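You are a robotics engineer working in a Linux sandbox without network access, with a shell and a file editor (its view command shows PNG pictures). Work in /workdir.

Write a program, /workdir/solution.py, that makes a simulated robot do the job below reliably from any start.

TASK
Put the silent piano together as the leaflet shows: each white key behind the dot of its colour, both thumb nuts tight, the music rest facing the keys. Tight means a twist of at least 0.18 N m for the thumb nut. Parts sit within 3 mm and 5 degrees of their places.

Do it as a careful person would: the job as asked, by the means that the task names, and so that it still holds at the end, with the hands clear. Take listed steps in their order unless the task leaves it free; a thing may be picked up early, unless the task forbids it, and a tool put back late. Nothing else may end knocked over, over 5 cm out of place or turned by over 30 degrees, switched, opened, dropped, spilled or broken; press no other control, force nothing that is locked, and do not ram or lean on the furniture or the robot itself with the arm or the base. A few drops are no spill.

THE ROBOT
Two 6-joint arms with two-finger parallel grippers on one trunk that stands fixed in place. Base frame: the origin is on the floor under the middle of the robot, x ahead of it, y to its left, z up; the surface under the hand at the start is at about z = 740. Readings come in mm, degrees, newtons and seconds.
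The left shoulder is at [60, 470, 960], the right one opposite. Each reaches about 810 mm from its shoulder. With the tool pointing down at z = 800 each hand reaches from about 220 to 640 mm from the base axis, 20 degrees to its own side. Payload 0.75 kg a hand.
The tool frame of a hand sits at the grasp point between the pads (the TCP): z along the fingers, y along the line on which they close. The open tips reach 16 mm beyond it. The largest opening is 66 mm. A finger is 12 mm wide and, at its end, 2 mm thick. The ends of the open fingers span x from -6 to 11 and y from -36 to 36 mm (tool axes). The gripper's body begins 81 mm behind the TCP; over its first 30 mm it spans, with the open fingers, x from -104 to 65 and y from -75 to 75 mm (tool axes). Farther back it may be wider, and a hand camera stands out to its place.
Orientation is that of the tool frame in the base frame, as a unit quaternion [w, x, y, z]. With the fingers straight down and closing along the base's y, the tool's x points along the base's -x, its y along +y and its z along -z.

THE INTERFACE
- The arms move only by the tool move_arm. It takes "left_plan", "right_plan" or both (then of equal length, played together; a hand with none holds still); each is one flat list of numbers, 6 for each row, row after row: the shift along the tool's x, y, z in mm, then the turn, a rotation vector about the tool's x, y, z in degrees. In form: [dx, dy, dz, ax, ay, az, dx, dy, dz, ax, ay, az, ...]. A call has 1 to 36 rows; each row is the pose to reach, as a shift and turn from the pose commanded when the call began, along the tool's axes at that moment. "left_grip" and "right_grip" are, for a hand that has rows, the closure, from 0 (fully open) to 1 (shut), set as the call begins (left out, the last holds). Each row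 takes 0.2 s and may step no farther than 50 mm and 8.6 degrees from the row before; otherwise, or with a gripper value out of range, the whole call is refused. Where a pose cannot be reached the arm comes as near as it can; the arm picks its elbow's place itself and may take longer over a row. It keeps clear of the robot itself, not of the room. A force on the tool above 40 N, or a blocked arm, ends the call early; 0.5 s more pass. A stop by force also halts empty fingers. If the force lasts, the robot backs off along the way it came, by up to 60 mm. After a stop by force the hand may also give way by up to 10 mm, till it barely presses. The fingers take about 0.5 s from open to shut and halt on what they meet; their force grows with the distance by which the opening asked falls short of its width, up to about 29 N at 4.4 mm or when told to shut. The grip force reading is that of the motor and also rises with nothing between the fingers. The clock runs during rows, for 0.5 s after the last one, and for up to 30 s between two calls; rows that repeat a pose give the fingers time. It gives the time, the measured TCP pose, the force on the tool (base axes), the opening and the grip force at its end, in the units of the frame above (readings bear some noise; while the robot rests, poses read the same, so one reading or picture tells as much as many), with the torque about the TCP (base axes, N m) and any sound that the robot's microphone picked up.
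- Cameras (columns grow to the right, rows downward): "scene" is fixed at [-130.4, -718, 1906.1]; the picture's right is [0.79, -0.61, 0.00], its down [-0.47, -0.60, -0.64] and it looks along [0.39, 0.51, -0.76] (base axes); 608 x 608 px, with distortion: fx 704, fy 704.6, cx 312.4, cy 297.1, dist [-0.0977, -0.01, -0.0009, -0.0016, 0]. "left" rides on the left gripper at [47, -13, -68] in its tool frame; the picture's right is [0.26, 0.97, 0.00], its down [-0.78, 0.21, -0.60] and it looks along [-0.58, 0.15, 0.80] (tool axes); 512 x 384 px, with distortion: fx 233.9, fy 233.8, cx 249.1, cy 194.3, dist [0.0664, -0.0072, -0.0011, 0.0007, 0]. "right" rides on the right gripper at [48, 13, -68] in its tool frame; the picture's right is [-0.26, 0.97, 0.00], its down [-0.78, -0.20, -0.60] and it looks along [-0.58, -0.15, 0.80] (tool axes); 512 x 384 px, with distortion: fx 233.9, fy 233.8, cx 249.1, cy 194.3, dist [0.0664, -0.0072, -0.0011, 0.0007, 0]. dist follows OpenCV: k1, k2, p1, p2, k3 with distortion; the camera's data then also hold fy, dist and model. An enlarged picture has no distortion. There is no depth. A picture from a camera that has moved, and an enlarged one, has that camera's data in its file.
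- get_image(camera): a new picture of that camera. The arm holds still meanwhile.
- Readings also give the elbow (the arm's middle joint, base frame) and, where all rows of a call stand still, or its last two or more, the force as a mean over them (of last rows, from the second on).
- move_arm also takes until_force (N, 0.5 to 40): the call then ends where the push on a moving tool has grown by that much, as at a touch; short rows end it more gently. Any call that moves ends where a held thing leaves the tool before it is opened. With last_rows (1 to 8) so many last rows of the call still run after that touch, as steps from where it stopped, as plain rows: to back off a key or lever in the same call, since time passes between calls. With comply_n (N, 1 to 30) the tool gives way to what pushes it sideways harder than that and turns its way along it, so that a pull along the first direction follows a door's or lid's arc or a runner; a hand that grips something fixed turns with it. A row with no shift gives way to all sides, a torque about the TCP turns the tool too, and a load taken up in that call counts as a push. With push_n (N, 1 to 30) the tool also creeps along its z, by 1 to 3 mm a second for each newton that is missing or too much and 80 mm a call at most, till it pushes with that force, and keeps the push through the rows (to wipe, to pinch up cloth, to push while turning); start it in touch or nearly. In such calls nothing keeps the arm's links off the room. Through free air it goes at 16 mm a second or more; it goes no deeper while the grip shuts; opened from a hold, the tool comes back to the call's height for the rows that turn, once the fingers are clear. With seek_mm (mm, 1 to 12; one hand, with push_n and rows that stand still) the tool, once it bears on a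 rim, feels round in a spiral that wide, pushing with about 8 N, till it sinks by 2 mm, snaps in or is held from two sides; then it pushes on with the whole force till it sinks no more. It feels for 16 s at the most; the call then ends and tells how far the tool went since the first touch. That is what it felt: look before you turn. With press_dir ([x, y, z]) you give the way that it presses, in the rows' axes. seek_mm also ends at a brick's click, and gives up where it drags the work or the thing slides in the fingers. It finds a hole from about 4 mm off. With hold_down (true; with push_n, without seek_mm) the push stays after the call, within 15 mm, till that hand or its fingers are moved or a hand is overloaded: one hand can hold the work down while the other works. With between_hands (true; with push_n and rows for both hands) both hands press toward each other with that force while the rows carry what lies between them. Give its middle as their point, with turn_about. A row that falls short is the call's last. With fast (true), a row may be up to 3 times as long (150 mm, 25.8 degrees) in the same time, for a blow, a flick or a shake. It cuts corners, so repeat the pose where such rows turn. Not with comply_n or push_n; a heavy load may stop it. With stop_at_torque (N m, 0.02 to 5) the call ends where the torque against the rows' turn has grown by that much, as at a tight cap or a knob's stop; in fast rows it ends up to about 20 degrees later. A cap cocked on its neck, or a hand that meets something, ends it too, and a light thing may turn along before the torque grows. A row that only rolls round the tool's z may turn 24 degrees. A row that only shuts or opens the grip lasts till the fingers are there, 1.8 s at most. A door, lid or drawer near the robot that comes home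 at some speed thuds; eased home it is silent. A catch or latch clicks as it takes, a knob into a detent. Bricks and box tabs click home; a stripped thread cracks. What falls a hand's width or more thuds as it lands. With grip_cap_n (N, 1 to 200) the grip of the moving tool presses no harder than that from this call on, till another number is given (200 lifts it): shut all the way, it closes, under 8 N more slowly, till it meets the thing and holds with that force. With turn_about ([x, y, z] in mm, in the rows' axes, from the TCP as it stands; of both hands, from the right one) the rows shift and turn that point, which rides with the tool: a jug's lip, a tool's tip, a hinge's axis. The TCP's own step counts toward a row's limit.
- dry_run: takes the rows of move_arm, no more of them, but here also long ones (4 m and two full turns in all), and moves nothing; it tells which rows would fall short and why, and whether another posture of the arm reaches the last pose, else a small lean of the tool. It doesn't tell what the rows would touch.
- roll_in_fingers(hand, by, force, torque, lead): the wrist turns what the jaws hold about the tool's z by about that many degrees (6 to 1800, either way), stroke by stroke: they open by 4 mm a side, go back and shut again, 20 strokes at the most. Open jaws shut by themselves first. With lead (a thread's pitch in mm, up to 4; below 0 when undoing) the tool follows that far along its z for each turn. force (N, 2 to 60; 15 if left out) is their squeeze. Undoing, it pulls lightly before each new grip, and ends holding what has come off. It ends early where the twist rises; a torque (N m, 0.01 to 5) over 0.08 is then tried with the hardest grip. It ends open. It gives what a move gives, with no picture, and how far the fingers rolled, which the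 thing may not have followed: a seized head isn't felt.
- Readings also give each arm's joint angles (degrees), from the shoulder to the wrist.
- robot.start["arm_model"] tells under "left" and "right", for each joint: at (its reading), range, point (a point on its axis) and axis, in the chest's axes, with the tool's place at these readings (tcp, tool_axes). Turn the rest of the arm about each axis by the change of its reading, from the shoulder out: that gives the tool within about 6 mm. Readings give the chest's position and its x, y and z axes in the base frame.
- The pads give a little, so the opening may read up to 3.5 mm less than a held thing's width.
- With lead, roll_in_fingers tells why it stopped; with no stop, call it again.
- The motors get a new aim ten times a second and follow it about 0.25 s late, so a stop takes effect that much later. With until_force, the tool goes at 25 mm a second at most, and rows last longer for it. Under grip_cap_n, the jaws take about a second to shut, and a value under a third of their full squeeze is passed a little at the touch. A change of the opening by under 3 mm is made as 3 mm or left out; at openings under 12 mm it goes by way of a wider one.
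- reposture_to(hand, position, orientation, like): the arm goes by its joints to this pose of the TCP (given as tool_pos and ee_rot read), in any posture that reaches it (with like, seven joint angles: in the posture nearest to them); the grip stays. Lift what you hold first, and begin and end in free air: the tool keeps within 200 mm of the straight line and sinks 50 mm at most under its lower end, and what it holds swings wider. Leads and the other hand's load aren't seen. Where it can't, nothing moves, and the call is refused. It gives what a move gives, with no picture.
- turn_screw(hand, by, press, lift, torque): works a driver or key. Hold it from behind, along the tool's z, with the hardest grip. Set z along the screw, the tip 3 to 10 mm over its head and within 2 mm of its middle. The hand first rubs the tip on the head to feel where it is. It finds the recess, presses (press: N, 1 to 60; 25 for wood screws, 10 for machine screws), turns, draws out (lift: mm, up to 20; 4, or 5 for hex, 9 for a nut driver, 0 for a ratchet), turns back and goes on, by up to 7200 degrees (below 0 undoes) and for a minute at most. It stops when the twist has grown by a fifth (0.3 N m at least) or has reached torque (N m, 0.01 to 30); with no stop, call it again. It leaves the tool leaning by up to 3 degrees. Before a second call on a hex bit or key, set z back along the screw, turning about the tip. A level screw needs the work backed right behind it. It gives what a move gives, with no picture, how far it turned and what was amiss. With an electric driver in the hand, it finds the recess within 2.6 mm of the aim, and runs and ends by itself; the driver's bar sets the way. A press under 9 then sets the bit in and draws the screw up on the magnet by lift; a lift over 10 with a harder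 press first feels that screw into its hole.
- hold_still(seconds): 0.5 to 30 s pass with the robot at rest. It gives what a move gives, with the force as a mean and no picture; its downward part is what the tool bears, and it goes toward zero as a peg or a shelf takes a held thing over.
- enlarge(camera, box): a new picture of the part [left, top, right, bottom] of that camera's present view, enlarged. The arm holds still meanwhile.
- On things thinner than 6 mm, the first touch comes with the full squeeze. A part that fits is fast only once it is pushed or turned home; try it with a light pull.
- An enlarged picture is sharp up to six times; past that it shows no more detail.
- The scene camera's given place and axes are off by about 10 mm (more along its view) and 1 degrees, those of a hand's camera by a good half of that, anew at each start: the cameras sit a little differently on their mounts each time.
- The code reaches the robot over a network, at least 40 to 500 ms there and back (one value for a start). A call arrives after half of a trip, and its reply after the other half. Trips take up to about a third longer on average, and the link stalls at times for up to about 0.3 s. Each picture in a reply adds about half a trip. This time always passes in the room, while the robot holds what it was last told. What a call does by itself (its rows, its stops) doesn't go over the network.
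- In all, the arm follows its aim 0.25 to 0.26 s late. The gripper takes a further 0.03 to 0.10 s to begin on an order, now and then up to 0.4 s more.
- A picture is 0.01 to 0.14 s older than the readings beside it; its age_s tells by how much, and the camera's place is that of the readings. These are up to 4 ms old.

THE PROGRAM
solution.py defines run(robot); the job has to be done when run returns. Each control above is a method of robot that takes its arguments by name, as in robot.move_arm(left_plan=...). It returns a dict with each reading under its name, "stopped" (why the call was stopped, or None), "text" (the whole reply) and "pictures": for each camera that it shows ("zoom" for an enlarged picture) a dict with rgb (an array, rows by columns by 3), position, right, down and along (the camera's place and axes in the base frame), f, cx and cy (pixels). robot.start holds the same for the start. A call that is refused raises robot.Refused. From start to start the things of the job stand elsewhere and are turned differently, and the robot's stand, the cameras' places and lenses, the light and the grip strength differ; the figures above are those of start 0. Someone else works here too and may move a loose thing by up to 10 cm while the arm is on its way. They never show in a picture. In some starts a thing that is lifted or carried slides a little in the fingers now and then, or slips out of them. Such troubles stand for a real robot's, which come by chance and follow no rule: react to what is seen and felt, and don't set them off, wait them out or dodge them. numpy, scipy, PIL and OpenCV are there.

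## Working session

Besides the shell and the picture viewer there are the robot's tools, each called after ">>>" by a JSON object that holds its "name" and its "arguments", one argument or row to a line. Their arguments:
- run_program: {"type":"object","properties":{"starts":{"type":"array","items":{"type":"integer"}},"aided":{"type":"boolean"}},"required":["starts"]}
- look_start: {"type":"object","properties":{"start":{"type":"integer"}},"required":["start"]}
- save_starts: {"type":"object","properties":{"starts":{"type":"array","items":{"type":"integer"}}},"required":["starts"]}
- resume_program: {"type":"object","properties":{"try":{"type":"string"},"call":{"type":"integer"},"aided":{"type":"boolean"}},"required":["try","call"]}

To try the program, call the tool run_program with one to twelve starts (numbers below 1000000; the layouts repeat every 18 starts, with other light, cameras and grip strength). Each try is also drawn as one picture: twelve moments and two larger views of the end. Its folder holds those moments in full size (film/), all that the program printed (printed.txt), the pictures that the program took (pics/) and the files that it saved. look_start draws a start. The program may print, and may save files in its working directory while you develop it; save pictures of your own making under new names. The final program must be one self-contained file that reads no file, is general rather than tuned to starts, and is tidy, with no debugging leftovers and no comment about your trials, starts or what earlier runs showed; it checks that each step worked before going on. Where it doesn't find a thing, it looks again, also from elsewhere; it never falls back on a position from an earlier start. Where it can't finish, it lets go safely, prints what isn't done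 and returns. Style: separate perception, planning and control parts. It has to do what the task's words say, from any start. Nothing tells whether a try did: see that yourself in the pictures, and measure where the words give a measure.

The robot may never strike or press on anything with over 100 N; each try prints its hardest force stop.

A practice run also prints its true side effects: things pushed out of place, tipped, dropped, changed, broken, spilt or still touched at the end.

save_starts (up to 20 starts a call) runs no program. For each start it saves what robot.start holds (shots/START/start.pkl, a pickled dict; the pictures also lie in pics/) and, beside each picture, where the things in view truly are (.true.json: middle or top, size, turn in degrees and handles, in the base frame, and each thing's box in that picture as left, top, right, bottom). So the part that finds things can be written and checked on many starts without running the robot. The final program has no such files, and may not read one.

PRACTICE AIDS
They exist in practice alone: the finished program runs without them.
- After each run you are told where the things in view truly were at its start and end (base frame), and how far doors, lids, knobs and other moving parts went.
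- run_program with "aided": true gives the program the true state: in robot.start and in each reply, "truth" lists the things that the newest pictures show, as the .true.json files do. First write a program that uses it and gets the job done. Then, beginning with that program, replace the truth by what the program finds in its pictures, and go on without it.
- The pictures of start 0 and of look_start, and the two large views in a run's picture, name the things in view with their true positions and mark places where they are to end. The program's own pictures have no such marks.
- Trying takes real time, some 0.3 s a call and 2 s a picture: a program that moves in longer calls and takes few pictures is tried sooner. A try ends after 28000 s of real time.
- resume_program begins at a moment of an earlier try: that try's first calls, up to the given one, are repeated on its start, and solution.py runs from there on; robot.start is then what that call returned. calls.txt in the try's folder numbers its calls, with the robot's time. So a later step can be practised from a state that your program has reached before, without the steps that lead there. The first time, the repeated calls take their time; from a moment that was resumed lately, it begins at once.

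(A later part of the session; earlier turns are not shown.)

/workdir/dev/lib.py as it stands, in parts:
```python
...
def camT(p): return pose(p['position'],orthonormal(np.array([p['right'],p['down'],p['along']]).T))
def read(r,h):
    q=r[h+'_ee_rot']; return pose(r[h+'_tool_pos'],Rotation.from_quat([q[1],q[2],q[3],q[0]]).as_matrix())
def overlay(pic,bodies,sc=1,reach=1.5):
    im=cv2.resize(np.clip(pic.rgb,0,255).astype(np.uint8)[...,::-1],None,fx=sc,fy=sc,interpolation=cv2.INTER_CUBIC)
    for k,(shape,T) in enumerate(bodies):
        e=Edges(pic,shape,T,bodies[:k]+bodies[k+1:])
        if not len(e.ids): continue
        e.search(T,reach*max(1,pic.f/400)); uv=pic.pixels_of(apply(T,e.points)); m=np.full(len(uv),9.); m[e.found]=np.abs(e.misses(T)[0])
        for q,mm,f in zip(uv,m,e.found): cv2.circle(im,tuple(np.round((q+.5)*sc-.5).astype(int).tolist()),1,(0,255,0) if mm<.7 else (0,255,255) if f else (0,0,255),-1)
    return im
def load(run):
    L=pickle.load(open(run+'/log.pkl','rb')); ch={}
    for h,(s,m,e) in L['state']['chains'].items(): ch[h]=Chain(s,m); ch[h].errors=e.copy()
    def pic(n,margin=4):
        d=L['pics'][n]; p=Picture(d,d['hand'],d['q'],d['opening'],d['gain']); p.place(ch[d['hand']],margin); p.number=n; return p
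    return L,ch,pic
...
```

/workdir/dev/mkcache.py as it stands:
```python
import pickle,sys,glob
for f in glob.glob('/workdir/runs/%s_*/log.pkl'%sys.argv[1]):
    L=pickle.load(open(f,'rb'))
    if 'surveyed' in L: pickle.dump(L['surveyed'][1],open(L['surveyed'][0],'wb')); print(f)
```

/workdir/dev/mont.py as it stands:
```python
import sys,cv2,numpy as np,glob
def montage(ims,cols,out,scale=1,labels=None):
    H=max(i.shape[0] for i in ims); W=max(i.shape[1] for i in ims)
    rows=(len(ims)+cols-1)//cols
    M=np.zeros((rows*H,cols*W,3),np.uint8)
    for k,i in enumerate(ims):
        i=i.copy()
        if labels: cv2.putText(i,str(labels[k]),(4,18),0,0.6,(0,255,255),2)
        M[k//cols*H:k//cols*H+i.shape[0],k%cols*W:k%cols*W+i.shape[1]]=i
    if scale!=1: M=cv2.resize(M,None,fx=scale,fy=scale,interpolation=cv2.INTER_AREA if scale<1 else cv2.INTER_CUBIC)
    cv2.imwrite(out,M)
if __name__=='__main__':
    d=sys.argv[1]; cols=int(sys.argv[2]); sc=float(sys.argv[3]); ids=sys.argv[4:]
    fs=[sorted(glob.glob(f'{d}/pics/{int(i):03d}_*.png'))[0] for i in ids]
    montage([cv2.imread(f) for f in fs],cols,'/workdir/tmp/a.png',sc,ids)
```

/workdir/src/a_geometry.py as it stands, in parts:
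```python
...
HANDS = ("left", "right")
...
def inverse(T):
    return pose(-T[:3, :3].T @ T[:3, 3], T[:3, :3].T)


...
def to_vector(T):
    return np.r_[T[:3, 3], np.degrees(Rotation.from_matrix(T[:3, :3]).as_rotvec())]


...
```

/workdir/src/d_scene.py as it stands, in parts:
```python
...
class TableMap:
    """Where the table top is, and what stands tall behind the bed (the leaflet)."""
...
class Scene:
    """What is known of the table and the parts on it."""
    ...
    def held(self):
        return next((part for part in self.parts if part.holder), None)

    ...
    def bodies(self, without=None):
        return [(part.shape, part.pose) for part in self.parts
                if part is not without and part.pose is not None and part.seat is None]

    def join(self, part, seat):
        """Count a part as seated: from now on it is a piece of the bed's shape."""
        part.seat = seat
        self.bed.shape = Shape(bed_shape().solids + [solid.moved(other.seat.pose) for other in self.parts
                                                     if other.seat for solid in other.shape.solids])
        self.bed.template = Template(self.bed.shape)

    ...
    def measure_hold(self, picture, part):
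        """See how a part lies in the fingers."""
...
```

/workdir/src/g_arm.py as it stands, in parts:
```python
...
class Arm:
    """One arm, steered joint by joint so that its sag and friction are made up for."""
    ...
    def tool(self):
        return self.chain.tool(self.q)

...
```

>>> {"name": "run_program", "arguments": {
  "starts": [0,3,7,9]
}}

```text
start 0: the program ran to its end; ended at 299 s after 114 calls; force stops 0; side effects: kb key9 is still touched; picture: runs/010_start0/film.png
truly, at the start (base frame, mm): key bed middle [433.0, 51.0, 772.0], turned -84.0 degrees; red dot key middle [433.0, 425.0, 747.0], turned -89.0 degrees; black key middle [450.0, -223.0, 753.0], turned -89.0 degrees; orange dot key middle [418.0, 217.0, 747.0], turned -90.0 degrees; black key middle [537.0, -269.0, 753.0], turned -90.0 degrees; yellow dot key middle [418.0, 327.0, 747.0], turned -90.0 degrees; green dot key middle [460.0, -166.0, 747.0], turned -90.0 degrees; black key middle [459.0, -314.0, 753.0], turned -93.0 degrees; teal dot key middle [488.0, 553.0, 747.0], turned -123.0 degrees; black key middle [442.0, -347.0, 753.0], turned -90.0 degrees; blue dot key middle [438.0, -119.0, 747.0], turned -93.0 degrees; black key middle [472.0, -431.0, 753.0], turned -108.0 degrees; purple dot key middle [459.0, 374.0, 747.0], turned -89.0 degrees; pink dot key middle [469.0, 272.0, 747.0], turned -86.0 degrees; key rail middle [228.0, 420.0, 752.0], turned 82.0 degrees; music rest middle [284.0, -289.0, 782.0], turned -117.0 degrees
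truly, at the end (base frame, mm): key bed middle [433.0, 51.0, 772.0], turned -84.0 degrees; red dot key middle [433.0, 425.0, 747.0], turned -89.0 degrees; black key middle [450.0, -223.0, 753.0], turned -89.0 degrees; orange dot key middle [418.0, 217.0, 747.0], turned -90.0 degrees; black key middle [537.0, -269.0, 753.0], turned -90.0 degrees; yellow dot key middle [418.0, 327.0, 747.0], turned -90.0 degrees; green dot key middle [460.0, -166.0, 747.0], turned -90.0 degrees; black key middle [459.0, -314.0, 753.0], turned -93.0 degrees; teal dot key middle [442.0, 40.0, 771.0], turned -84.0 degrees; black key middle [442.0, -347.0, 753.0], turned -90.0 degrees; blue dot key middle [445.0, 18.0, 778.0], turned -85.0 degrees; black key middle [472.0, -431.0, 753.0], turned -108.0 degrees; purple dot key middle [459.0, 374.0, 747.0], turned -89.0 degrees; pink dot key middle [469.0, 272.0, 747.0], turned -86.0 degrees; key rail middle [228.0, 420.0, 752.0], turned 82.0 degrees; music rest middle [284.0, -289.0, 782.0], turned -117.0 degrees
the key bed isn't where it was
ion.py", line 1770, in g
    try: r = f(self, *a, **k)
             ~^^^^^^^^^^^^^^^
  File "solution.py", line 1728, in step
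    delivery = Planner(scene).delivery(scene.held())
  File "solution.py", line 1370, in delivery
    cost, delivery = self.seating(part, part.holder, part.grasp, hold)
                     ~~~~~~~~~~~~^^^^^^^^^^^^^^^^^^^^^^^^^^^^^^^^^^^^^
  File "solution.py", line 1262, in seating
    goals = seat.poses(self.scene.bed.pose)
  File "solution.py", line 363, in poses
    return bed @ self.pose @ self.turns
           ~~~~^~~~~~~~~~~
ValueError: matmul: Input operand 0 does not have enough dimensions (has 0, gufunc core with signature (n?,k),(k,m?)->(n?,m?) requires 1)

real 1195 cpu 55 pics 39

start 3: the program ran to its end; ended at 222 s after 90 calls; force stops 0; side effects: none; picture: runs/010_start3/film.png
truly, at the start (base frame, mm): key bed middle [365.0, -41.0, 772.0], turned -86.0 degrees; red dot key middle [433.0, 327.0, 747.0], turned -88.0 degrees; black key middle [379.0, -326.0, 753.0], turned -89.0 degrees; orange dot key middle [408.0, 136.0, 747.0], turned -90.0 degrees; black key middle [445.0, -373.0, 753.0], turned -89.0 degrees; yellow dot key middle [430.0, 236.0, 747.0], turned -91.0 degrees; green dot key middle [435.0, -276.0, 747.0], turned -88.0 degrees; black key middle [422.0, -405.0, 753.0], turned -88.0 degrees; teal dot key middle [541.0, 385.0, 747.0], turned -97.0 degrees; black key middle [455.0, -446.0, 753.0], turned -91.0 degrees; blue dot key middle [427.0, -222.0, 747.0], turned -91.0 degrees; black key middle [567.0, -491.0, 753.0], turned -94.0 degrees; purple dot key middle [417.0, 281.0, 747.0], turned -90.0 degrees; pink dot key middle [426.0, 179.0, 747.0], turned -90.0 degrees; key rail middle [241.0, 233.0, 752.0], turned -94.0 degrees; music rest middle [258.0, -447.0, 782.0], turned -75.0 degrees
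truly, at the end (base frame, mm): key bed middle [365.0, -41.0, 772.0], turned -86.0 degrees; red dot key middle [433.0, 327.0, 747.0], turned -88.0 degrees; black key middle [379.0, -326.0, 753.0], turned -89.0 degrees; orange dot key middle [370.0, 19.0, 771.0], turned -86.0 degrees; black key middle [445.0, -373.0, 753.0], turned -89.0 degrees; yellow dot key middle [428.0, 237.0, 747.0], turned -91.0 degrees; green dot key middle [435.0, -276.0, 747.0], turned -88.0 degrees; black key middle [422.0, -405.0, 753.0], turned -88.0 degrees; teal dot key middle [541.0, 385.0, 747.0], turned -97.0 degrees; black key middle [455.0, -446.0, 753.0], turned -91.0 degrees; blue dot key middle [427.0, -222.0, 747.0], turned -91.0 degrees; black key middle [567.0, -491.0, 753.0], turned -94.0 degrees; purple dot key middle [417.0, 281.0, 747.0], turned -90.0 degrees; pink dot key middle [426.0, 179.0, 747.0], turned -90.0 degrees; key rail middle [241.0, 233.0, 752.0], turned -94.0 degrees; music rest middle [258.0, -447.0, 782.0], turned -75.0 degrees
the left arm was stopped: stopped in row 3 (left hand): the held thing left the tool; the commanded pose is now the measured one
the yellow key doesn't show in the fingers
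real 849 cpu 44 pics 33

start 7: the program ran to its end; ended at 316 s after 116 calls; force stops 0; side effects: kb key8 is still touched; picture: runs/010_start7/film.png
truly, at the start (base frame, mm): key bed middle [533.0, 51.0, 772.0], turned -87.0 degrees; red dot key middle [453.0, 428.0, 747.0], turned -92.0 degrees; black key middle [543.0, -227.0, 753.0], turned -93.0 degrees; orange dot key middle [507.0, 213.0, 747.0], turned -90.0 degrees; black key middle [583.0, -268.0, 753.0], turned -91.0 degrees; yellow dot key middle [534.0, 310.0, 747.0], turned -94.0 degrees; green dot key middle [518.0, -175.0, 747.0], turned -90.0 degrees; black key middle [565.0, -306.0, 753.0], turned -86.0 degrees; teal dot key middle [484.0, 579.0, 747.0], turned 145.0 degrees; black key middle [542.0, -347.0, 753.0], turned -90.0 degrees; blue dot key middle [567.0, -119.0, 747.0], turned -89.0 degrees; black key middle [572.0, -415.0, 753.0], turned -101.0 degrees; purple dot key middle [524.0, 372.0, 747.0], turned -85.0 degrees; pink dot key middle [569.0, 259.0, 747.0], turned -89.0 degrees; key rail middle [353.0, 219.0, 752.0], turned -89.0 degrees; music rest middle [395.0, -277.0, 782.0], turned -80.0 degrees
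truly, at the end (base frame, mm): key bed middle [533.0, 51.0, 772.0], turned -87.0 degrees; red dot key middle [453.0, 428.0, 747.0], turned -92.0 degrees; black key middle [417.0, -416.0, 753.0], turned 60.0 degrees; orange dot key middle [538.0, 110.0, 771.0], turned -87.0 degrees; black key middle [583.0, -268.0, 753.0], turned -91.0 degrees; yellow dot key middle [540.0, 86.0, 771.0], turned -87.0 degrees; green dot key middle [518.0, -175.0, 747.0], turned -90.0 degrees; black key middle [565.0, -306.0, 753.0], turned -86.0 degrees; teal dot key middle [484.0, 579.0, 747.0], turned 145.0 degrees; black key middle [540.0, -350.0, 768.0], turned -90.0 degrees; blue dot key middle [567.0, -119.0, 747.0], turned -89.0 degrees; black key middle [622.0, -418.0, 753.0], turned -61.0 degrees; purple dot key middle [524.0, 372.0, 747.0], turned -85.0 degrees; pink dot key middle [569.0, 259.0, 747.0], turned -89.0 degrees; key rail middle [353.0, 219.0, 752.0], turned -89.0 degrees; music rest middle [395.0, -277.0, 782.0], turned -80.0 degrees
the black key doesn't show in the fingers
real 1247 cpu 36 pics 36

start 9: the program ran to its end; ended at 298 s after 121 calls; force stops 0; side effects: none; picture: runs/010_start9/film.png
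truly, at the start (base frame, mm): key bed middle [532.0, -149.0, 772.0], turned -87.0 degrees; red dot key middle [514.0, 240.0, 747.0], turned -90.0 degrees; black key middle [552.0, -424.0, 753.0], turned -92.0 degrees; orange dot key middle [444.0, 32.0, 747.0], turned -84.0 degrees; black key middle [536.0, -464.0, 753.0], turned -90.0 degrees; yellow dot key middle [517.0, 128.0, 747.0], turned -90.0 degrees; green dot key middle [509.0, -380.0, 747.0], turned -93.0 degrees; black key middle [531.0, -513.0, 753.0], turned -87.0 degrees; teal dot key middle [509.0, 325.0, 747.0], turned -67.0 degrees; black key middle [519.0, -561.0, 753.0], turned -90.0 degrees; blue dot key middle [602.0, -324.0, 747.0], turned -95.0 degrees; black key middle [446.0, -613.0, 753.0], turned -98.0 degrees; purple dot key middle [563.0, 169.0, 747.0], turned -90.0 degrees; pink dot key middle [560.0, 86.0, 747.0], turned -89.0 degrees; key rail middle [343.0, 198.0, 752.0], turned -86.0 degrees; music rest middle [355.0, -489.0, 782.0], turned -95.0 degrees
truly, at the end (base frame, mm): key bed middle [532.0, -149.0, 772.0], turned -87.0 degrees; red dot key middle [514.0, 240.0, 747.0], turned -90.0 degrees; black key middle [562.0, -103.0, 777.0], turned -86.0 degrees; orange dot key middle [444.0, 32.0, 747.0], turned -84.0 degrees; black key middle [536.0, -464.0, 753.0], turned -90.0 degrees; yellow dot key middle [517.0, 128.0, 747.0], turned -90.0 degrees; green dot key middle [540.0, -137.0, 771.0], turned -86.0 degrees; black key middle [531.0, -513.0, 753.0], turned -87.0 degrees; teal dot key middle [509.0, 325.0, 747.0], turned -67.0 degrees; black key middle [519.0, -561.0, 753.0], turned -90.0 degrees; blue dot key middle [543.0, -184.0, 771.0], turned -87.0 degrees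; black key middle [446.0, -613.0, 753.0], turned -98.0 degrees; purple dot key middle [563.0, 169.0, 747.0], turned -90.0 degrees; pink dot key middle [560.0, 86.0, 747.0], turned -89.0 degrees; key rail middle [343.0, 198.0, 752.0], turned -86.0 degrees; music rest middle [355.0, -489.0, 782.0], turned -95.0 degrees
real 1194 cpu 43 pics 43
```

```bash
cd /workdir; python3 dev/mkcache.py 010; cut -c1-200 runs/010_start0/notes.txt | head -90
```

```text
/workdir/runs/010_start7/log.pkl
/workdir/runs/010_start3/log.pkl
/workdir/runs/010_start0/log.pkl
/workdir/runs/010_start9/log.pkl
[2 3]   grip 66.0 -> 66.0
[5 5]   grip 66.0 -> 66.0
[10 20] look left pic 2 doubt 4.91 missing 15
[13 32] look left pic 3 doubt 2.66 missing 14
[15 39] look left pic 4 doubt 1.21 missing 14
[18 49] look left pic 5 doubt 0.90 missing 11
[21 62] look left pic 6 doubt 0.72 missing 7
[23 68] look left pic 7 doubt 0.63 missing 7
[25 73] look left pic 8 doubt 0.58 missing ['green', 'black', 'black', 'key r', 'music']
[28 85] look right pic 9 doubt 3.68 missing ['green', 'black', 'black', 'key r', 'music']
[31 96] look right pic 10 doubt 2.59 missing ['green', 'black', 'black', 'key r', 'music']
[33 102] look right pic 11 doubt 1.21 missing ['green', 'black', 'black', 'key r', 'music']
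[35 108] look right pic 12 doubt 0.64 missing ['green', 'black', 'black', 'key r', 'music']
[37 117] look right pic 13 doubt 0.53 missing ['green', 'black', 'black', 'key r', 'music']
[39 123] look right pic 14 doubt 0.51 missing ['black', 'black', 'key r', 'music']
[41 128] look right pic 15 doubt 0.43 missing ['black', 'key r', 'music']
[43 132] look right pic 16 doubt 0.42 missing ['key r', 'music']
[46 143] look left pic 17 doubt 0.52 missing ['music']
[48 149] look left pic 18 doubt 0.47 missing ['music']
[50 156] look left pic 19 doubt 0.46 missing ['music']
[53 166] look right pic 20 doubt 0.40 missing ['music']
[55 171] look right pic 21 doubt 0.39 missing ['music']
[57 174] look right pic 22 doubt 0.39 missing ['music']
[59 179] look right pic 23 doubt 0.39 missing ['music']
[61 183] look right pic 24 doubt 0.39 missing []
[61 183] FETCH teal key left 0,-20/22 yaw90 cost 0.1 at [499.08 550.5 ] 
[64 196]   confirm teal key pic 25 [ 0.34 -0.06 -0.29  0.08  0.    0.  ] n123 s0.98 d0.24
[65 200]   ease [-0.29 -0.84 -0.28  0.14 -0.11 -0.07] dq [-0.14 -0.06  0.23 -0.22 -0.32  0.25] [-1  1  1 -1 -1  1]
[66 201]   grip 0.0 -> 11.4
[68 203]   hold pic 26 [-0.6  -2.28 -1.08 -0.32 -0.04  0.27] n63 s0.93 d0.28
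[68 203] INSERT teal key [10.07 20.   23.5 ] lift 0.0 q [-56.  48.  71.  25.  53. 107.]
[72 216]   hold pic 27 [-0.2  -0.32  0.76  0.13 -0.    0.15] n74 s0.99 d0.23
[72 216]   confirm key bed pic 27 [ 0.01 -0.    0.16  0.06 -0.01  0.04] n136 s0.89 d0.54
[72 216]   offsets [ 0.12  0.36 34.08  0.15  0.36 34.21]
[73 219]   ease [-0.5  -0.61 -0.58  0.19 -0.   -0.22] dq [-0.1   0.15 -0.17  0.06  0.14  0.15] [ 1  1  1  1 -1 -1]
[74 221]   ease [ 0.8   0.23  0.75 -0.19  0.15  0.02] dq [ 0.16 -0.09 -0.04 -0.3  -0.05  0.28] [ 1  1  1  1 -1 -1]
[75 224]   ease [-1.43 -0.02 -2.04  0.35 -0.05  0.11] dq [-0.22  0.25 -0.02  0.31  0.2  -0.43] [ 1  1  1  1 -1 -1]
[76 226]   ease [ 0.69 -0.07  0.99 -0.1  -0.12 -0.05] dq [ 0.05 -0.1   0.01  0.05 -0.09  0.04] [ 1  1  1  1 -1 -1]
[77 226]   hold pic 28 [ 0.02 -0.    0.4   0.21 -0.01 -0.12] n75 s0.99 d0.22
[77 226]   confirm key bed pic 28 [-0.09 -0.15 -0.14 -0.02  0.03 -0.  ] n131 s0.88 d0.61
[77 226]   offsets [ 1.58  2.06 22.8   1.85  2.06 23.22]
[78 229]   ease [-1.09 -0.4  -0.07 -0.07 -0.04 -0.02] dq [-0.12 -0.1   0.22  0.06 -0.15 -0.19] [ 1  1  1  1 -1 -1]
[79 231]   ease [0.9  0.95 0.83 0.06 0.04 0.11] dq [ 0.13 -0.07 -0.05 -0.05  0.17  0.11] [ 1  1  1  1 -1 -1]
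[80 233]   ease [ 0.83  0.06  0.67 -0.06 -0.1   0.  ] dq [ 0.06 -0.04 -0.04  0.06 -0.03  0.02] [ 1  1  1  1 -1 -1]
[81 235]   ease [ 0.55 -1.12 -1.03 -0.02  0.15 -0.01] dq [ 0.03  0.37 -0.54 -0.23  0.18  0.22] [ 1  1  1  1 -1 -1]
[82 235]   hold pic 29 [ 0.02  0.02  0.12  0.04 -0.01 -0.11] n75 s0.97 d0.22
[82 235]   confirm key bed pic 29 [-0.21  0.18  0.07 -0.02 -0.01  0.02] n126 s0.89 d0.57
[82 235]   offsets [ 2.54  1.59 20.36  2.76  1.58 20.21]
[83 238]   ease [ 0.04  1.06  0.09 -0.22  0.19  0.04] dq [ 0.16 -0.24  0.4  -0.28 -0.31  0.14] [ 1  1  1  1 -1 -1]
[84 240]   ease [-1.57 -0.53  0.94  0.13 -0.14  0.04] dq [-0.24 -0.13  0.1   0.24  0.19 -0.34] [ 1  1  1  1 -1 -1]
[85 242]   ease [ 0.73 -0.56 -0.17  0.03  0.04 -0.18] dq [ 0.05  0.17 -0.31 -0.1   0.09  0.33] [ 1  1  1  1 -1 -1]
[86 244]   ease [-0.    0.35  0.66 -0.04 -0.2  -0.08] dq [-0.02 -0.2   0.31  0.23 -0.22 -0.13] [ 1  1  1  1 -1 -1]
[87 244]   hold pic 30 [ 0.02  0.01  0.09  0.02  0.01 -0.07] n73 s0.97 d0.22
[87 244]   confirm key bed pic 30 [-0.15 -0.28 -0.02  0.01  0.    0.01] n126 s0.89 d0.59
[87 244]   offsets [ 1.14  1.5  22.12  1.39  1.5  22.37]
[89 247]   hold pic 31 [ 0.05  0.09  0.05  0.47 -0.01 -0.08] n69 s0.99 d0.25
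[89 247]   confirm key bed pic 31 [ 0.4   0.07 -0.05  0.01 -0.02 -0.03] n61 s0.85 d0.79
[89 247]   offsets [0.48 0.43 1.02 0.12 0.43 1.62]
[90 250]   grip 19.7 -> 19.5
[92 252]   above_seat pic 32 0.4380611354701789 [0.57 0.07 0.21 0.25 0.07 0.44] n110 s0.97 d0.33 -
[92 252] FETCH blue key right 0,-20/22 yaw90 cost 0.2 at [ 453.1  -118.01] 
[96 265]   confirm blue key pic 33 [ 0.25 -0.23 -0.19  0.05 -0.    0.  ] n107 s0.98 d0.21
[97 269]   ease [-0.13 -0.25 -0.55 -0.15 -0.01  0.18] dq [ 0.02  0.06  0.03 -0.12 -0.   -0.09] [-1  1  1 -1 -1  1]
[98 270]   grip 0.0 -> 11.4
[100 271]   hold pic 34 [ 0.93  1.41 -0.95  0.44  0.06  0.03] n46 s0.96 d0.49
[100 271] INSERT blue key [36.93 20.   23.5 ] lift 0.0 q [  58.   57.   54.  -21.   60. -121.]
[102 275]   hold pic 35 [-0.03  0.05 -0.03  0.05 -0.01  0.08] n44 s0.96 d0.48
[102 275]   confirm key bed pic 35 [-0.26  0.01 -0.08 -0.16  0.09  0.1 ] n112 s0.72 d0.15
[102 275]   offsets [ 0.17 -3.43 31.13  0.25 -3.43 31.28]
[103 278]   ease [-0.36 -0.2  -2.12 -0.08 -0.05 -0.03] dq [ 0.05  0.14  0.16 -0.16 -0.21  0.21] [-1  1  1 -1 -1  1]
[104 280]   ease [-0.24  0.95  1.84  0.19 -0.09  0.07] dq [ 0.06 -0.16 -0.03  0.03 -0.02 -0.01] [-1  1  1 -1 -1  1]
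[105 283]   ease [-0.54  0.38  0.35  0.09 -0.09  0.14] dq [ 0.07 -0.15  0.25 -0.06 -0.23  0.02] [-1  1  1 -1 -1  1]
[106 285]   ease [-0.31 -1.72 -3.08 -0.4   0.23 -0.  ] dq [-0.06  0.2   0.15  0.02  0.08 -0.1 ] [-1  1  1 -1 -1  1]
[107 285]   hold pic 36 [-0.07 -0.16  0.21 -0.56 -0.    0.45] n43 s1.00 d0.27
[107 285]   confirm key bed pic 36 [ 0.24  0.05 -0.08 -0.01  0.03  0.01] n122 s0.64 d0.12
[107 285]   offsets [-0.28 -2.08 17.86 -0.84 -2.08 16.86]
[108 288]   ease [ 1.44 -0.03  1.01  0.33 -0.11 -0.31] dq [-0.13 -0.08  0.   -0.01 -0.19  0.27] [-1  1  1 -1 -1  1]
[109 291]   ease [-0.25  1.25  1.05 -0.02 -0.01  0.27] dq [ 0.07  0.1  -0.4   0.08  0.24 -0.32] [-1  1  1 -1 -1  1]
[110 293]   ease [-0.58 -0.43 -0.63 -0.07  0.07 -0.24] dq [ 0.04  0.02  0.07 -0.03  0.1   0.28] [-1  1  1 -1 -1  1]
[111 296]   ease [ 0.11 -0.15  0.42  0.07 -0.09  0.32] dq [-0.03 -0.23  0.39 -0.02 -0.37 -0.24] [-1  1  1 -1 -1  1]
[112 296]   hold pic 37 [-0.05 -0.02 -0.06 -0.1  -0.01  0.13] n42 s0.98 d0.28
[112 296]   confirm key bed pic 37 [-0.17  0.09  0.3  -0.01 -0.03 -0.04] n128 s0.62 d0.12
[112 296]   offsets [-1.76 -1.21 20.32 -2.37 -1.22 20.31]
[114 299]   hold pic 38 [ 0.04  0.2   0.2   0.98 -0.02 -0.14] n37 s0.93 d0.28
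[114 299] TROUBLE in confirm the key bed isn't where it was
[114 299] Traceback (most recent call last):
  File "solution.py", line 1797, in run
    try: main(job)
         ~~~~^^^^^
  File "solution.py", line 1825, in main
```

```bash
cd /workdir; for s in 3 7 9; do echo == $s; grep -v "look \|ease" runs/010_start$s/notes.txt | cut -c1-170; grep -c look runs/010_start$s/notes.txt; done
```

```text
== 3
[2 2]   grip 66.0 -> 65.9
[5 4]   grip 66.0 -> 65.9
[63 170] FETCH orange key left 0,-20/22 yaw90 cost 0.1 at [419.1  131.15] 
[67 186]   confirm orange key pic 25 [ 0.36 -0.15 -0.16  0.06  0.   -0.05] n117 s0.97 d0.19
[69 190]   grip 0.0 -> 12.5
[71 191]   hold pic 26 [ 0.75 -1.22  1.4   0.07  0.05  0.  ] n32 s0.76 d0.53
[71 191] INSERT orange key [-58.78  20.    23.5 ] lift 0.0 q [-64.  44.  78.  26.  51.  96.]
[73 194]   hold pic 27 [ 0.02 -0.04 -0.06 -0.19  0.01  0.02] n31 s0.76 d0.53
[73 194]   confirm key bed pic 27 [ 0.43 -0.39  0.03  0.01  0.01  0.01] n68 s0.82 d0.22
[73 194]   offsets [-4.65  1.27 33.73 -5.03  1.27 33.75]
[77 201]   hold pic 28 [-0.01  0.01 -0.02  0.    0.01 -0.01] n31 s0.76 d0.54
[77 201]   confirm key bed pic 28 [ 0.05  0.14  0.04 -0.04 -0.02  0.  ] n57 s0.84 d0.23
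[77 201]   offsets [-1.2   1.29 21.1  -1.25  1.29 21.39]
[79 203]   hold pic 29 [ 0.1  -0.07 -0.41 -0.36  0.02 -0.08] n31 s0.91 d0.55
[79 203]   confirm key bed pic 29 [ 0.06  0.36  0.07 -0.03  0.03  0.29] n66 s0.82 d0.32
[79 203]   offsets [-0.79 -0.07  1.61 -0.17 -0.08  1.55]
[80 205]   grip 20.4 -> 20.5
[82 207]   above_seat pic 30 0.5255552727225873 [-0.47  0.34  0.26 -0.13  0.33  0.53] n103 s0.97 d0.30 n103 s0.97 d0.30
[82 207] FETCH yellow key left 0,-20/12 yaw90 cost 0.3 at [441.04 226.35] 
[84 210]   confirm yellow key pic 31 [ 0.56 -0.27 -0.28  0.1  -0.01 -0.13] n103 s0.98 d0.21
[86 214]   grip 0.0 -> 12.5
[87 216] move_arm stopped in row 3 (left hand): the held thing left the tool; the commanded pose is now the measured one ['stopped in row 3 (left hand): the held thing le
[87 216] TROUBLE in fetch the left arm was stopped: stopped in row 3 (left hand): the held thing left the tool; the commanded pose is now the measured one
[87 216] INSERT yellow key [-30.8  20.   23.5] lift 0.0 q [-62.  51.  62.  13.  62. 107.]
[90 222] TROUBLE in measure_hold the yellow key doesn't show in the fingers
23
== 7
[2 3]   grip 66.0 -> 66.1
[5 6]   grip 66.0 -> 66.1
[44 142] FETCH orange key left 0,-20/22 yaw90 cost 0.1 at [522.21 214.55] 
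[47 156]   confirm orange key pic 16 [ 0.16 -0.22 -0.01  0.01  0.   -0.06] n110 s0.97 d0.20
[50 164]   grip 0.0 -> 12.6
[52 165]   hold pic 17 [0.22 1.1  1.4  0.81 0.02 0.04] n55 s0.85 d0.33
[52 165] INSERT orange key [-58.78  20.    23.5 ] lift 0.0 q [-43.  50.  68.  21.  50. 124.]
[54 169]   hold pic 18 [-0.03  0.03  0.1   0.09 -0.    0.04] n54 s0.84 d0.32
[54 169]   confirm key bed pic 18 [-0.19 -0.23  0.14 -0.01  0.   -0.03] n70 s0.74 d0.21
[54 169]   offsets [-0.89 -2.53 33.86 -0.76 -2.54 33.77]
[59 180]   hold pic 19 [-0.06 -0.01  0.16  0.05 -0.02  0.13] n57 s0.88 d0.29
[59 180]   confirm key bed pic 19 [ 0.04  0.68  0.31 -0.11  0.01  0.19] n87 s0.65 d0.25
[59 180]   offsets [-1.21 -1.49 20.26 -1.06 -1.49 20.43]
[61 183]   hold pic 20 [-0.01  0.07  0.28  0.52 -0.02  0.05] n50 s0.79 d0.28
[61 183]   confirm key bed pic 20 [ 0.12 -0.41 -0.19  0.06 -0.01 -0.14] n40 s0.78 d0.25
[61 183]   offsets [-0.7  -0.51  1.66 -0.68 -0.51  2.75]
[62 185]   grip 20.4 -> 20.6
[64 187]   above_seat pic 21 0.29777223300328687 [-0.35 -0.61  0.12 -0.19 -0.61  0.3 ] n83 s0.89 d0.34 n83 s0.89 d0.34
[64 187] FETCH yellow key left 0,-20/22 yaw90 cost 0.4 at [548.99 306.45] 
[66 192]   confirm yellow key pic 22 [ 0.03 -0.1   0.04  0.   -0.   -0.14] n102 s0.98 d0.20
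[68 197]   grip 0.0 -> 12.6
[70 198]   hold pic 23 [ 0.15  0.51  0.92  0.19 -0.01  0.02] n40 s0.80 d0.55
[70 198] INSERT yellow key [-30.8  20.   23.5] lift 0.0 q [-46.  54.  59.  21.  55. 124.]
[72 203]   hold pic 24 [-0.05 -0.01  0.19  0.05 -0.01  0.03] n37 s0.79 d0.54
[72 203]   confirm key bed pic 24 [-0.39 -0.   -0.23 -0.07 -0.18 -0.02] n110 s0.63 d0.16
[72 203]   offsets [-1.74 -3.24 31.05 -1.55 -3.24 30.79]
[74 206]   hold pic 25 [-0.05 -0.03  0.27  0.07 -0.02  0.04] n38 s0.83 d0.54
[74 206]   confirm key bed pic 25 [ 0.07 -0.05 -0.09  0.02 -0.05  0.03] n105 s0.62 d0.14
[74 206]   offsets [-0.88 -1.11 18.37 -0.85 -1.11 18.15]
[76 210]   hold pic 26 [ 0.04 -0.02  0.03 -0.07  0.   -0.03] n36 s0.97 d0.55
[76 210]   confirm key bed pic 26 [-0.09 -0.01  0.45  0.09  0.26  0.09] n57 s0.70 d0.18
[76 210]   offsets [0.29 0.12 1.66 0.28 0.12 1.68]
[77 212]   grip 20.4 -> 20.6
[79 214]   above_seat pic 27 1.2405458509408387 [0.54 0.17 0.62 0.51 0.17 1.24] n85 s0.94 d0.34 -
[79 214] FETCH black key right 0,-24/12 yaw90 cost 1.3 at [ 536.29 -224.13] relay to [ 433. -420.]
[83 230]   confirm black key pic 28 [-0.19  0.43 -0.03  0.    0.01  0.08] n49 s1.00 d0.27
[86 238]   grip 0.0 -> 11.5
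[88 239]   hold pic 29 [-0.87 -0.46  0.69  0.27 -0.07  0.24] n26 s0.84 d0.61
[88 239] SET DOWN black key [ 433. -420.]
[92 253]   grip 19.4 -> 19.6
[94 255]   confirm black key pic 30 [ 0.53 -0.05 -0.55  0.26  0.03 -0.11] n47 s1.00 d0.26
[94 255] FETCH black key right 0,-40/12 yaw90 cost 1.2 at [ 566.28 -411.03] relay to [ 615. -420.]
[97 265]   confirm black key pic 31 [-0.24  0.14 -0.08  0.01  0.01  0.28] n38 s0.84 d0.21
[99 270]   grip 0.0 -> 11.5
[101 272]   hold pic 32 [-0.94 -1.45  0.35  0.13  0.05  0.49] n26 s0.54 d0.46
[101 272] SET DOWN black key [ 615. -420.]
[106 291]   grip 19.4 -> 19.6
[108 293]   confirm black key pic 33 [ 2.33  0.9  -0.25  0.04  0.07 -0.25] n46 s1.00 d0.21
[108 293] FETCH black key right 0,-24/12 yaw90 cost 1.4 at [ 535.59 -345.33] relay to [ 615. -364.]
[112 308]   confirm black key pic 34 [-0.07  0.43 -0.05  0.    0.01  0.14] n48 s1.00 d0.26
[114 313]   grip 0.0 -> 11.5
[116 315] TROUBLE in measure_hold the black key doesn't show in the fingers
14
== 9
[2 3]   grip 66.0 -> 66.0
[5 6]   grip 66.0 -> 66.0
[60 180] FETCH blue key right 0,-20/22 yaw90 cost 0.1 at [ 610.7 -324.3] 
[62 186]   confirm blue key pic 23 [-0.11 -0.2  -0.1   0.02 -0.01 -0.06] n109 s0.96 d0.22
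[64 191]   grip 0.0 -> 11.3
[66 193]   hold pic 24 [-0.38  1.43  0.24 -0.13 -0.06  0.36] n47 s0.94 d0.38
[66 193] INSERT blue key [36.93 20.   23.5 ] lift 0.0 q [  36.   40.   88.  -22.   35. -131.]
[68 197]   hold pic 25 [-0.03 -0.   -0.23 -0.27 -0.02  0.02] n47 s0.96 d0.33
[68 197]   confirm key bed pic 25 [-0.54 -0.44  0.17 -0.03  0.02  0.04] n79 s0.86 d0.24
[68 197]   offsets [-1.57 -3.47 34.02 -1.71 -3.48 33.24]
[70 200]   hold pic 26 [-0.   -0.01 -0.13 -0.01 -0.01 -0.04] n47 s0.96 d0.33
[70 200]   confirm key bed pic 26 [ 0.12  0.52  0.12 -0.09  0.01 -0.17] n101 s0.72 d0.30
[70 200]   offsets [-0.17 -2.17 19.94 -0.17 -2.17 20.16]
[75 210]   hold pic 27 [ 0.03  0.09 -0.08  0.   -0.01 -0.07] n45 s0.94 d0.34
[75 210]   confirm key bed pic 27 [-0.2  -0.53 -0.07  0.08 -0.03  0.19] n70 s0.73 d0.31
[75 210]   offsets [ 0.79 -0.02 18.17  1.22 -0.02 18.15]
[79 218]   hold pic 28 [ 0.02 -0.04 -0.04 -0.18 -0.01 -0.04] n46 s0.94 d0.33
[79 218]   confirm key bed pic 28 [-0.03  0.49  0.18 -0.09  0.01 -0.15] n103 s0.75 d0.32
[79 218]   offsets [ 0.92 -2.03 20.94  0.79 -2.03 21.08]
[81 220]   hold pic 29 [-0.01 -0.12  0.03  0.2   0.   -0.03] n43 s1.00 d0.34
[81 220]   confirm key bed pic 29 [ 0.2  -0.09 -0.23  0.07 -0.01 -0.15] n84 s0.69 d0.32
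[81 220]   offsets [ 0.2  -0.62  2.25 -0.66 -0.63  2.58]
[82 223]   grip 19.7 -> 19.3
[84 225]   above_seat pic 30 0.41785610381839433 [ 0.17 -0.59  0.42 -0.07 -0.59  0.34] n90 s0.96 d0.35 n90 s0.96 d0.35
[84 225] FETCH green key right 0,-20/12 yaw90 cost 0.3 at [ 518.47 -373.29] 
[86 229]   confirm green key pic 31 [-0.05 -0.28 -0.08  0.01 -0.   -0.06] n93 s0.99 d0.24
[88 234]   grip 0.0 -> 11.3
[90 235]   hold pic 32 [-0.46  1.38  0.01 -0.16 -0.06  0.28] n30 s0.79 d0.60
[90 235] INSERT green key [-16.79  20.    23.5 ] lift 0.0 q [  39.   49.   66.   -9.   55. -139.]
[92 240]   hold pic 33 [-0.01 -0.02 -0.28 -0.26 -0.01  0.1 ] n32 s0.86 d0.56
[92 240]   confirm key bed pic 33 [ 0.28 -0.31  0.13  0.09  0.03  0.22] n225 s0.94 d0.11
[92 240]   offsets [-1.72 -4.82 32.83 -1.98 -4.83 31.73]
[97 250]   hold pic 34 [ 0.01 -0.04 -0.05 -0.2  -0.01  0.05] n34 s0.92 d0.56
[97 250]   confirm key bed pic 34 [-0.24  0.13  0.07  0.    0.    0.01] n213 s0.92 d0.11
[97 250]   offsets [ 0.53 -1.92 19.38  0.73 -1.92 19.06]
[99 253]   hold pic 35 [-0.03 -0.19 -0.22  0.   -0.01  0.02] n28 s0.90 d0.57
[99 253]   confirm key bed pic 35 [ 0.29 -0.29  0.11 -0.01 -0.02 -0.03] n202 s0.89 d0.12
[99 253]   offsets [ 0.07 -0.54  1.22 -0.23 -0.55  1.66]
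[100 256]   grip 19.7 -> 19.3
[102 258]   above_seat pic 36 0.1390172759674897 [ 0.17 -0.12 -0.14 -0.02 -0.12 -0.13] n71 s1.00 d0.38 n71 s1.00 d0.38
[102 258] FETCH black key right 0,-24/12 yaw90 cost 0.9 at [ 536.38 -421.5 ] 
[104 262]   confirm black key pic 37 [-0.63  0.06 -0.03 -0.    0.01 -0.2 ] n48 s1.00 d0.27
[107 270]   grip 0.0 -> 11.5
[109 271]   hold pic 38 [-0.34  1.01  0.67  0.84  0.04  0.27] n25 s0.65 d0.58
[109 271] INSERT black key [-44.79  20.    23.5 ] lift 0.0 q [  41.   53.   59.   -8.   60. -138.]
[111 277]   hold pic 39 [0.06 0.84 0.09 0.13 0.07 0.03] n28 s0.65 d0.56
[111 277]   confirm key bed pic 39 [ 0.03  0.11 -0.18  0.05  0.12  0.01] n233 s0.79 d0.09
[111 277]   offsets [-2.9  -1.14 36.18 -3.05 -1.14 36.25]
[116 289]   hold pic 40 [ 0.03 -0.07 -0.11 -0.23  0.04 -0.07] n28 s0.93 d0.56
[116 289]   confirm key bed pic 40 [ 0.17  0.32 -0.18 -0.01  0.01  0.  ] n215 s0.80 d0.10
[116 289]   offsets [ 1.32 -1.36 19.22  1.67 -1.36 18.87]
[118 292]   hold pic 41 [ 0.01 -0.85  0.09  0.17  0.06 -0.05] n27 s0.82 d0.56
[118 292]   confirm key bed pic 41 [-0.38 -0.32  0.44 -0.04 -0.09 -0.02] n173 s0.77 d0.09
[118 292]   offsets [ 0.08 -1.08  0.88 -0.2  -1.08  1.23]
[119 295]   grip 19.4 -> 19.3
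[121 297]   above_seat pic 42 0.6167503306363968 [ 0.21 -0.01  0.28 -0.01 -0.01  0.62] n33 s0.82 d0.66 n33 s0.82 d0.66
21
```

```bash
cd /workdir; cat > tmp/v3.py <<'E'
exec(open('/workdir/dev/lib.py').read())
L,ch,pic=load(sys.argv[1])
class R: start=L['start']
arms={h:Arm(R,h) for h in HANDS}
for n in map(int,sys.argv[2:]):
    d=L['pics'][n]; h=d['hand']; a=arms[h]; c=d['call']
    a.read(L['calls'][c-2][2]); q0=a.q.copy(); r=L['calls'][c-1][2]
    print(n,h,'t',L['calls'][c-2][2]['clock'],r.get('clock'),'pic-q',d['q']-q0,'tool shift',(ch[h].tool(d['q'])-ch[h].tool(q0))[:3,3], [k for k in r if 'left' in k][:2], L['calls'][c-2][2][h+'_contact_force'])
print(L['calls'][c-1][2]['text'][:400])
E
python3 tmp/v3.py runs/010_start0 25 26 27 28 29 30 31 32 35 36 37 38
```

```text
25 left t 196.4 None pic-q [-0.27 -0.07 -0.05  0.29 -0.08 -0.65] tool shift [ 0.79 -1.26  0.54] [] [-6.6, -1.9, 3.5]
26 left t 202.6 None pic-q [-0.24 -0.02 -0.07  0.02  0.01 -0.22] tool shift [ 0.87 -1.54  0.39] [] [2.2, 1.4, -7.7]
27 left t 216.5 None pic-q [ 0.09  0.35 -0.68 -0.16  0.25  0.29] tool shift [ 1.58 -1.11 -0.05] [] [-4.6, 6.7, 2.7]
28 left t 225.9 None pic-q [ 0.06  0.28 -0.59 -0.13  0.21  0.26] tool shift [ 1.31 -1.13  0.21] [] [0.6, -0.9, 3.4]
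29 left t 235.2 None pic-q [ 0.1   0.25 -0.58 -0.16  0.22  0.3 ] tool shift [ 1.49 -0.94  0.42] [] [0.3, -0.5, 3.2]
30 left t 244.5 None pic-q [ 0.06  0.24 -0.54 -0.14  0.18  0.23] tool shift [ 1.21 -1.1   0.28] [] [0.7, -3.1, 4.3]
31 left t 247.2 None pic-q [ 0.05  0.28 -0.65 -0.15  0.25  0.19] tool shift [ 1.34 -1.36  0.41] [] [-3.2, 2.1, 7.7]
32 left t 251.5 None pic-q [ 0.07  0.27 -0.6  -0.12  0.19  0.24] tool shift [ 1.4  -1.21  0.39] [] [1.5, -1.8, -6.3]
35 right t 275.2 None pic-q [ 0.26  0.26 -0.47 -0.12  0.26  0.17] tool shift [-1.45  2.05 -0.1 ] [] [-6.4, -9.8, 2.2]
36 right t 285.4 None pic-q [ 0.24  0.24 -0.41 -0.12  0.28  0.2 ] tool shift [-1.42  1.65 -0.27] [] [-8.9, -13.5, 2.6]
37 right t 295.9 None pic-q [ 0.23  0.32 -0.48 -0.06  0.3   0.18] tool shift [-1.41  1.71 -0.77] [] [1.0, 3.9, 3.0]
38 right t 298.7 None pic-q [ 0.28  0.22 -0.42 -0.14  0.29  0.22] tool shift [-1.61  1.96  0.03] [] [-8.5, -11.9, 14.4]
1.04 times; it has an f, cx and cy of its own
```

```bash
cd /workdir; cat > tmp/v3.py <<'E'
exec(open('/workdir/dev/lib.py').read())
L,ch,pic=load(sys.argv[1])
class R: start=L['start']
arms={h:Arm(R,h) for h in HANDS}
for h in HANDS: print('start',h,to_vector(inverse(read(R.start,h))@camT(R.start['pictures'][h])),to_vector(arms[h].chain.mount))
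for n in map(int,sys.argv[2:]):
    d=L['pics'][n]; h=d['hand']; a=arms[h]; c=d['call']; r=L['calls'][c-2][2]
    a.read(r); T=read(r,h); qj=a.signs*np.delete(r[h+'_joint angles'],2)
    print(n,h,'cam in tool',to_vector(inverse(T)@camT(d)),'tool vs joints',to_vector(inverse(T)@a.nominal.tool(qj)),qj.round())
E
python3 tmp/v3.py runs/010_start0 0 2 5 8 25 26 27 28 29 1 9 33 35 36
```

```text
start left [ 46.86 -13.14 -68.34 -31.11 -23.97  72.35] [ 46.94 -13.22 -68.22 -31.15 -23.99  72.34]
start right [ 48.26  13.84 -67.91 -25.67 -33.43 100.74] [ 48.31  13.71 -67.82 -25.72 -33.45 100.77]
0 left cam in tool [ 47.   -13.14 -68.45 -31.18 -23.98  72.32] tool vs joints [ 0.3   0.43  0.   -0.06  0.06 -0.02] [-28.  -8.  94.   0.  95. -28.]
2 left cam in tool [ 48.43 -12.73 -67.57 -31.12 -24.05  72.37] tool vs joints [ 0.01 -0.34 -0.2   0.09 -0.04  0.03] [-56.   8.  99.  24.  29. 164.]
5 left cam in tool [ 48.14 -13.35 -67.97 -31.07 -23.97  72.31] tool vs joints [ 0.1   0.26 -0.38 -0.03  0.11  0.06] [-14.  -4. 110. -45.  51. -80.]
8 left cam in tool [ 48.5  -12.29 -67.77 -31.15 -23.95  72.42] tool vs joints [ 0.38  0.21 -0.47 -0.02  0.08  0.07] [-72.  13. 102.  55.  40.  95.]
25 left cam in tool [ 48.33 -12.64 -68.27 -31.1  -24.01  72.25] tool vs joints [-0.13 -0.15 -0.15  0.    0.07  0.05] [ 21.  24. 114. -35.  32. -96.]
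26 left cam in tool [ 48.4  -12.4  -68.08 -31.11 -23.93  72.46] tool vs joints [-0.35  0.28  0.1  -0.04  0.01  0.08] [ 21.  27. 115. -37.  30. -93.]
27 left cam in tool [ 48.49 -11.95 -67.61 -31.22 -24.07  72.34] tool vs joints [ 0.37  0.55 -0.86 -0.08  0.    0.01] [-56.  45.  70.  24.  57. 109.]
28 left cam in tool [ 48.11 -12.15 -68.15 -31.1  -23.95  72.44] tool vs joints [ 0.46 -0.71 -0.38  0.11  0.11  0.08] [-56.  46.  71.  24.  55. 108.]
29 left cam in tool [ 48.43 -12.35 -68.13 -31.23 -23.93  72.41] tool vs joints [ 0.26  0.05 -0.47 -0.09  0.07  0.03] [-56.  46.  70.  24.  55. 109.]
1 right cam in tool [ 48.12  13.83 -68.01 -25.66 -33.35 100.77] tool vs joints [ 0.18  0.06 -0.5  -0.    0.07 -0.06] [ 63.  32.  48.   0. 101.  63.]
9 right cam in tool [ 48.42  12.72 -68.01 -25.63 -33.24 100.73] tool vs joints [-0.56 -0.    0.17 -0.03  0.1  -0.04] [46. 25. 64. 18. 64. 92.]
33 right cam in tool [ 47.37  11.57 -68.39 -25.71 -33.32 100.68] tool vs joints [ 0.35  0.11 -0.3   0.02  0.01 -0.04] [  51.   36.   92.  -28.   43. -110.]
35 right cam in tool [ 47.26  11.2  -68.39 -25.77 -33.29 100.7 ] tool vs joints [-0.01 -0.64 -0.69  0.01  0.   -0.1 ] [  59.   54.   53.  -21.   64. -122.]
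36 right cam in tool [ 47.17  11.69 -68.12 -25.75 -33.34 100.77] tool vs joints [ 0.03 -0.28 -0.05  0.03 -0.   -0.01] [  58.   55.   53.  -20.   62. -122.]
```

```bash
cd /workdir; cat dev/mont.py; cat >> dev/lib.py <<'E'
def scene_at(L,ch,n):
    sc=Scene(ch)
    for p,(nm,T,holder,in_hand,seat,grasp) in zip(sc.parts,L['pics'][n]['parts']):
        p.pose,p.last_pose,p.holder,p.in_hand,p.grasp=T,T,holder,in_hand,None if grasp is None else p.grasps[grasp]
        if seat is not None: sc.join(p,sc.seats[seat])
    if L['state']['table'] is not None: t=sc.table=TableMap.__new__(TableMap); t.inland,t.heights=L['state']['table']
    return sc
E
cat > tmp/v4.py <<'E'
exec(open('/workdir/dev/lib.py').read())
ims=[]
for a in sys.argv[1:]:
    run,n=a.split(':'); n=int(n); L,ch,pic=load('runs/'+run); sc=scene_at(L,ch,n); p=pic(n); P=sc.held()
    if P:
        try: sc.measure_hold(p,P)
        except Trouble as e: print(a,e); P.pose=ch[P.holder].tool(p.q)@P.in_hand
    im=overlay(p,sc.bodies(),1.4); cs,_=cv2.findContours(cv2.resize(p.blind.astype(np.uint8),None,fx=1.4,fy=1.4),cv2.RETR_LIST,cv2.CHAIN_APPROX_SIMPLE); cv2.drawContours(im,cs,-1,(255,0,255),1); ims.append(im)
if len(ims)%2: ims.append(ims[0]*0)
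cv2.imwrite('tmp/v.png',np.vstack([np.hstack(ims[i:i+2]) for i in range(0,len(ims),2)]))
E
python3 tmp/v4.py 010_start7:35 010_start0:37 010_start9:41 010_start9:42
```

```text
import sys,cv2,numpy as np,glob
def montage(ims,cols,out,scale=1,labels=None):
    H=max(i.shape[0] for i in ims); W=max(i.shape[1] for i in ims)
    rows=(len(ims)+cols-1)//cols
    M=np.zeros((rows*H,cols*W,3),np.uint8)
    for k,i in enumerate(ims):
        i=i.copy()
        if labels: cv2.putText(i,str(labels[k]),(4,18),0,0.6,(0,255,255),2)
        M[k//cols*H:k//cols*H+i.shape[0],k%cols*W:k%cols*W+i.shape[1]]=i
    if scale!=1: M=cv2.resize(M,None,fx=scale,fy=scale,interpolation=cv2.INTER_AREA if scale<1 else cv2.INTER_CUBIC)
    cv2.imwrite(out,M)
if __name__=='__main__':
    d=sys.argv[1]; cols=int(sys.argv[2]); sc=float(sys.argv[3]); ids=sys.argv[4:]
    fs=[sorted(glob.glob(f'{d}/pics/{int(i):03d}_*.png'))[0] for i in ids]
    montage([cv2.imread(f) for f in fs],cols,'/workdir/tmp/a.png',sc,ids)
010_start7:35 the black key doesn't show in the fingers
```

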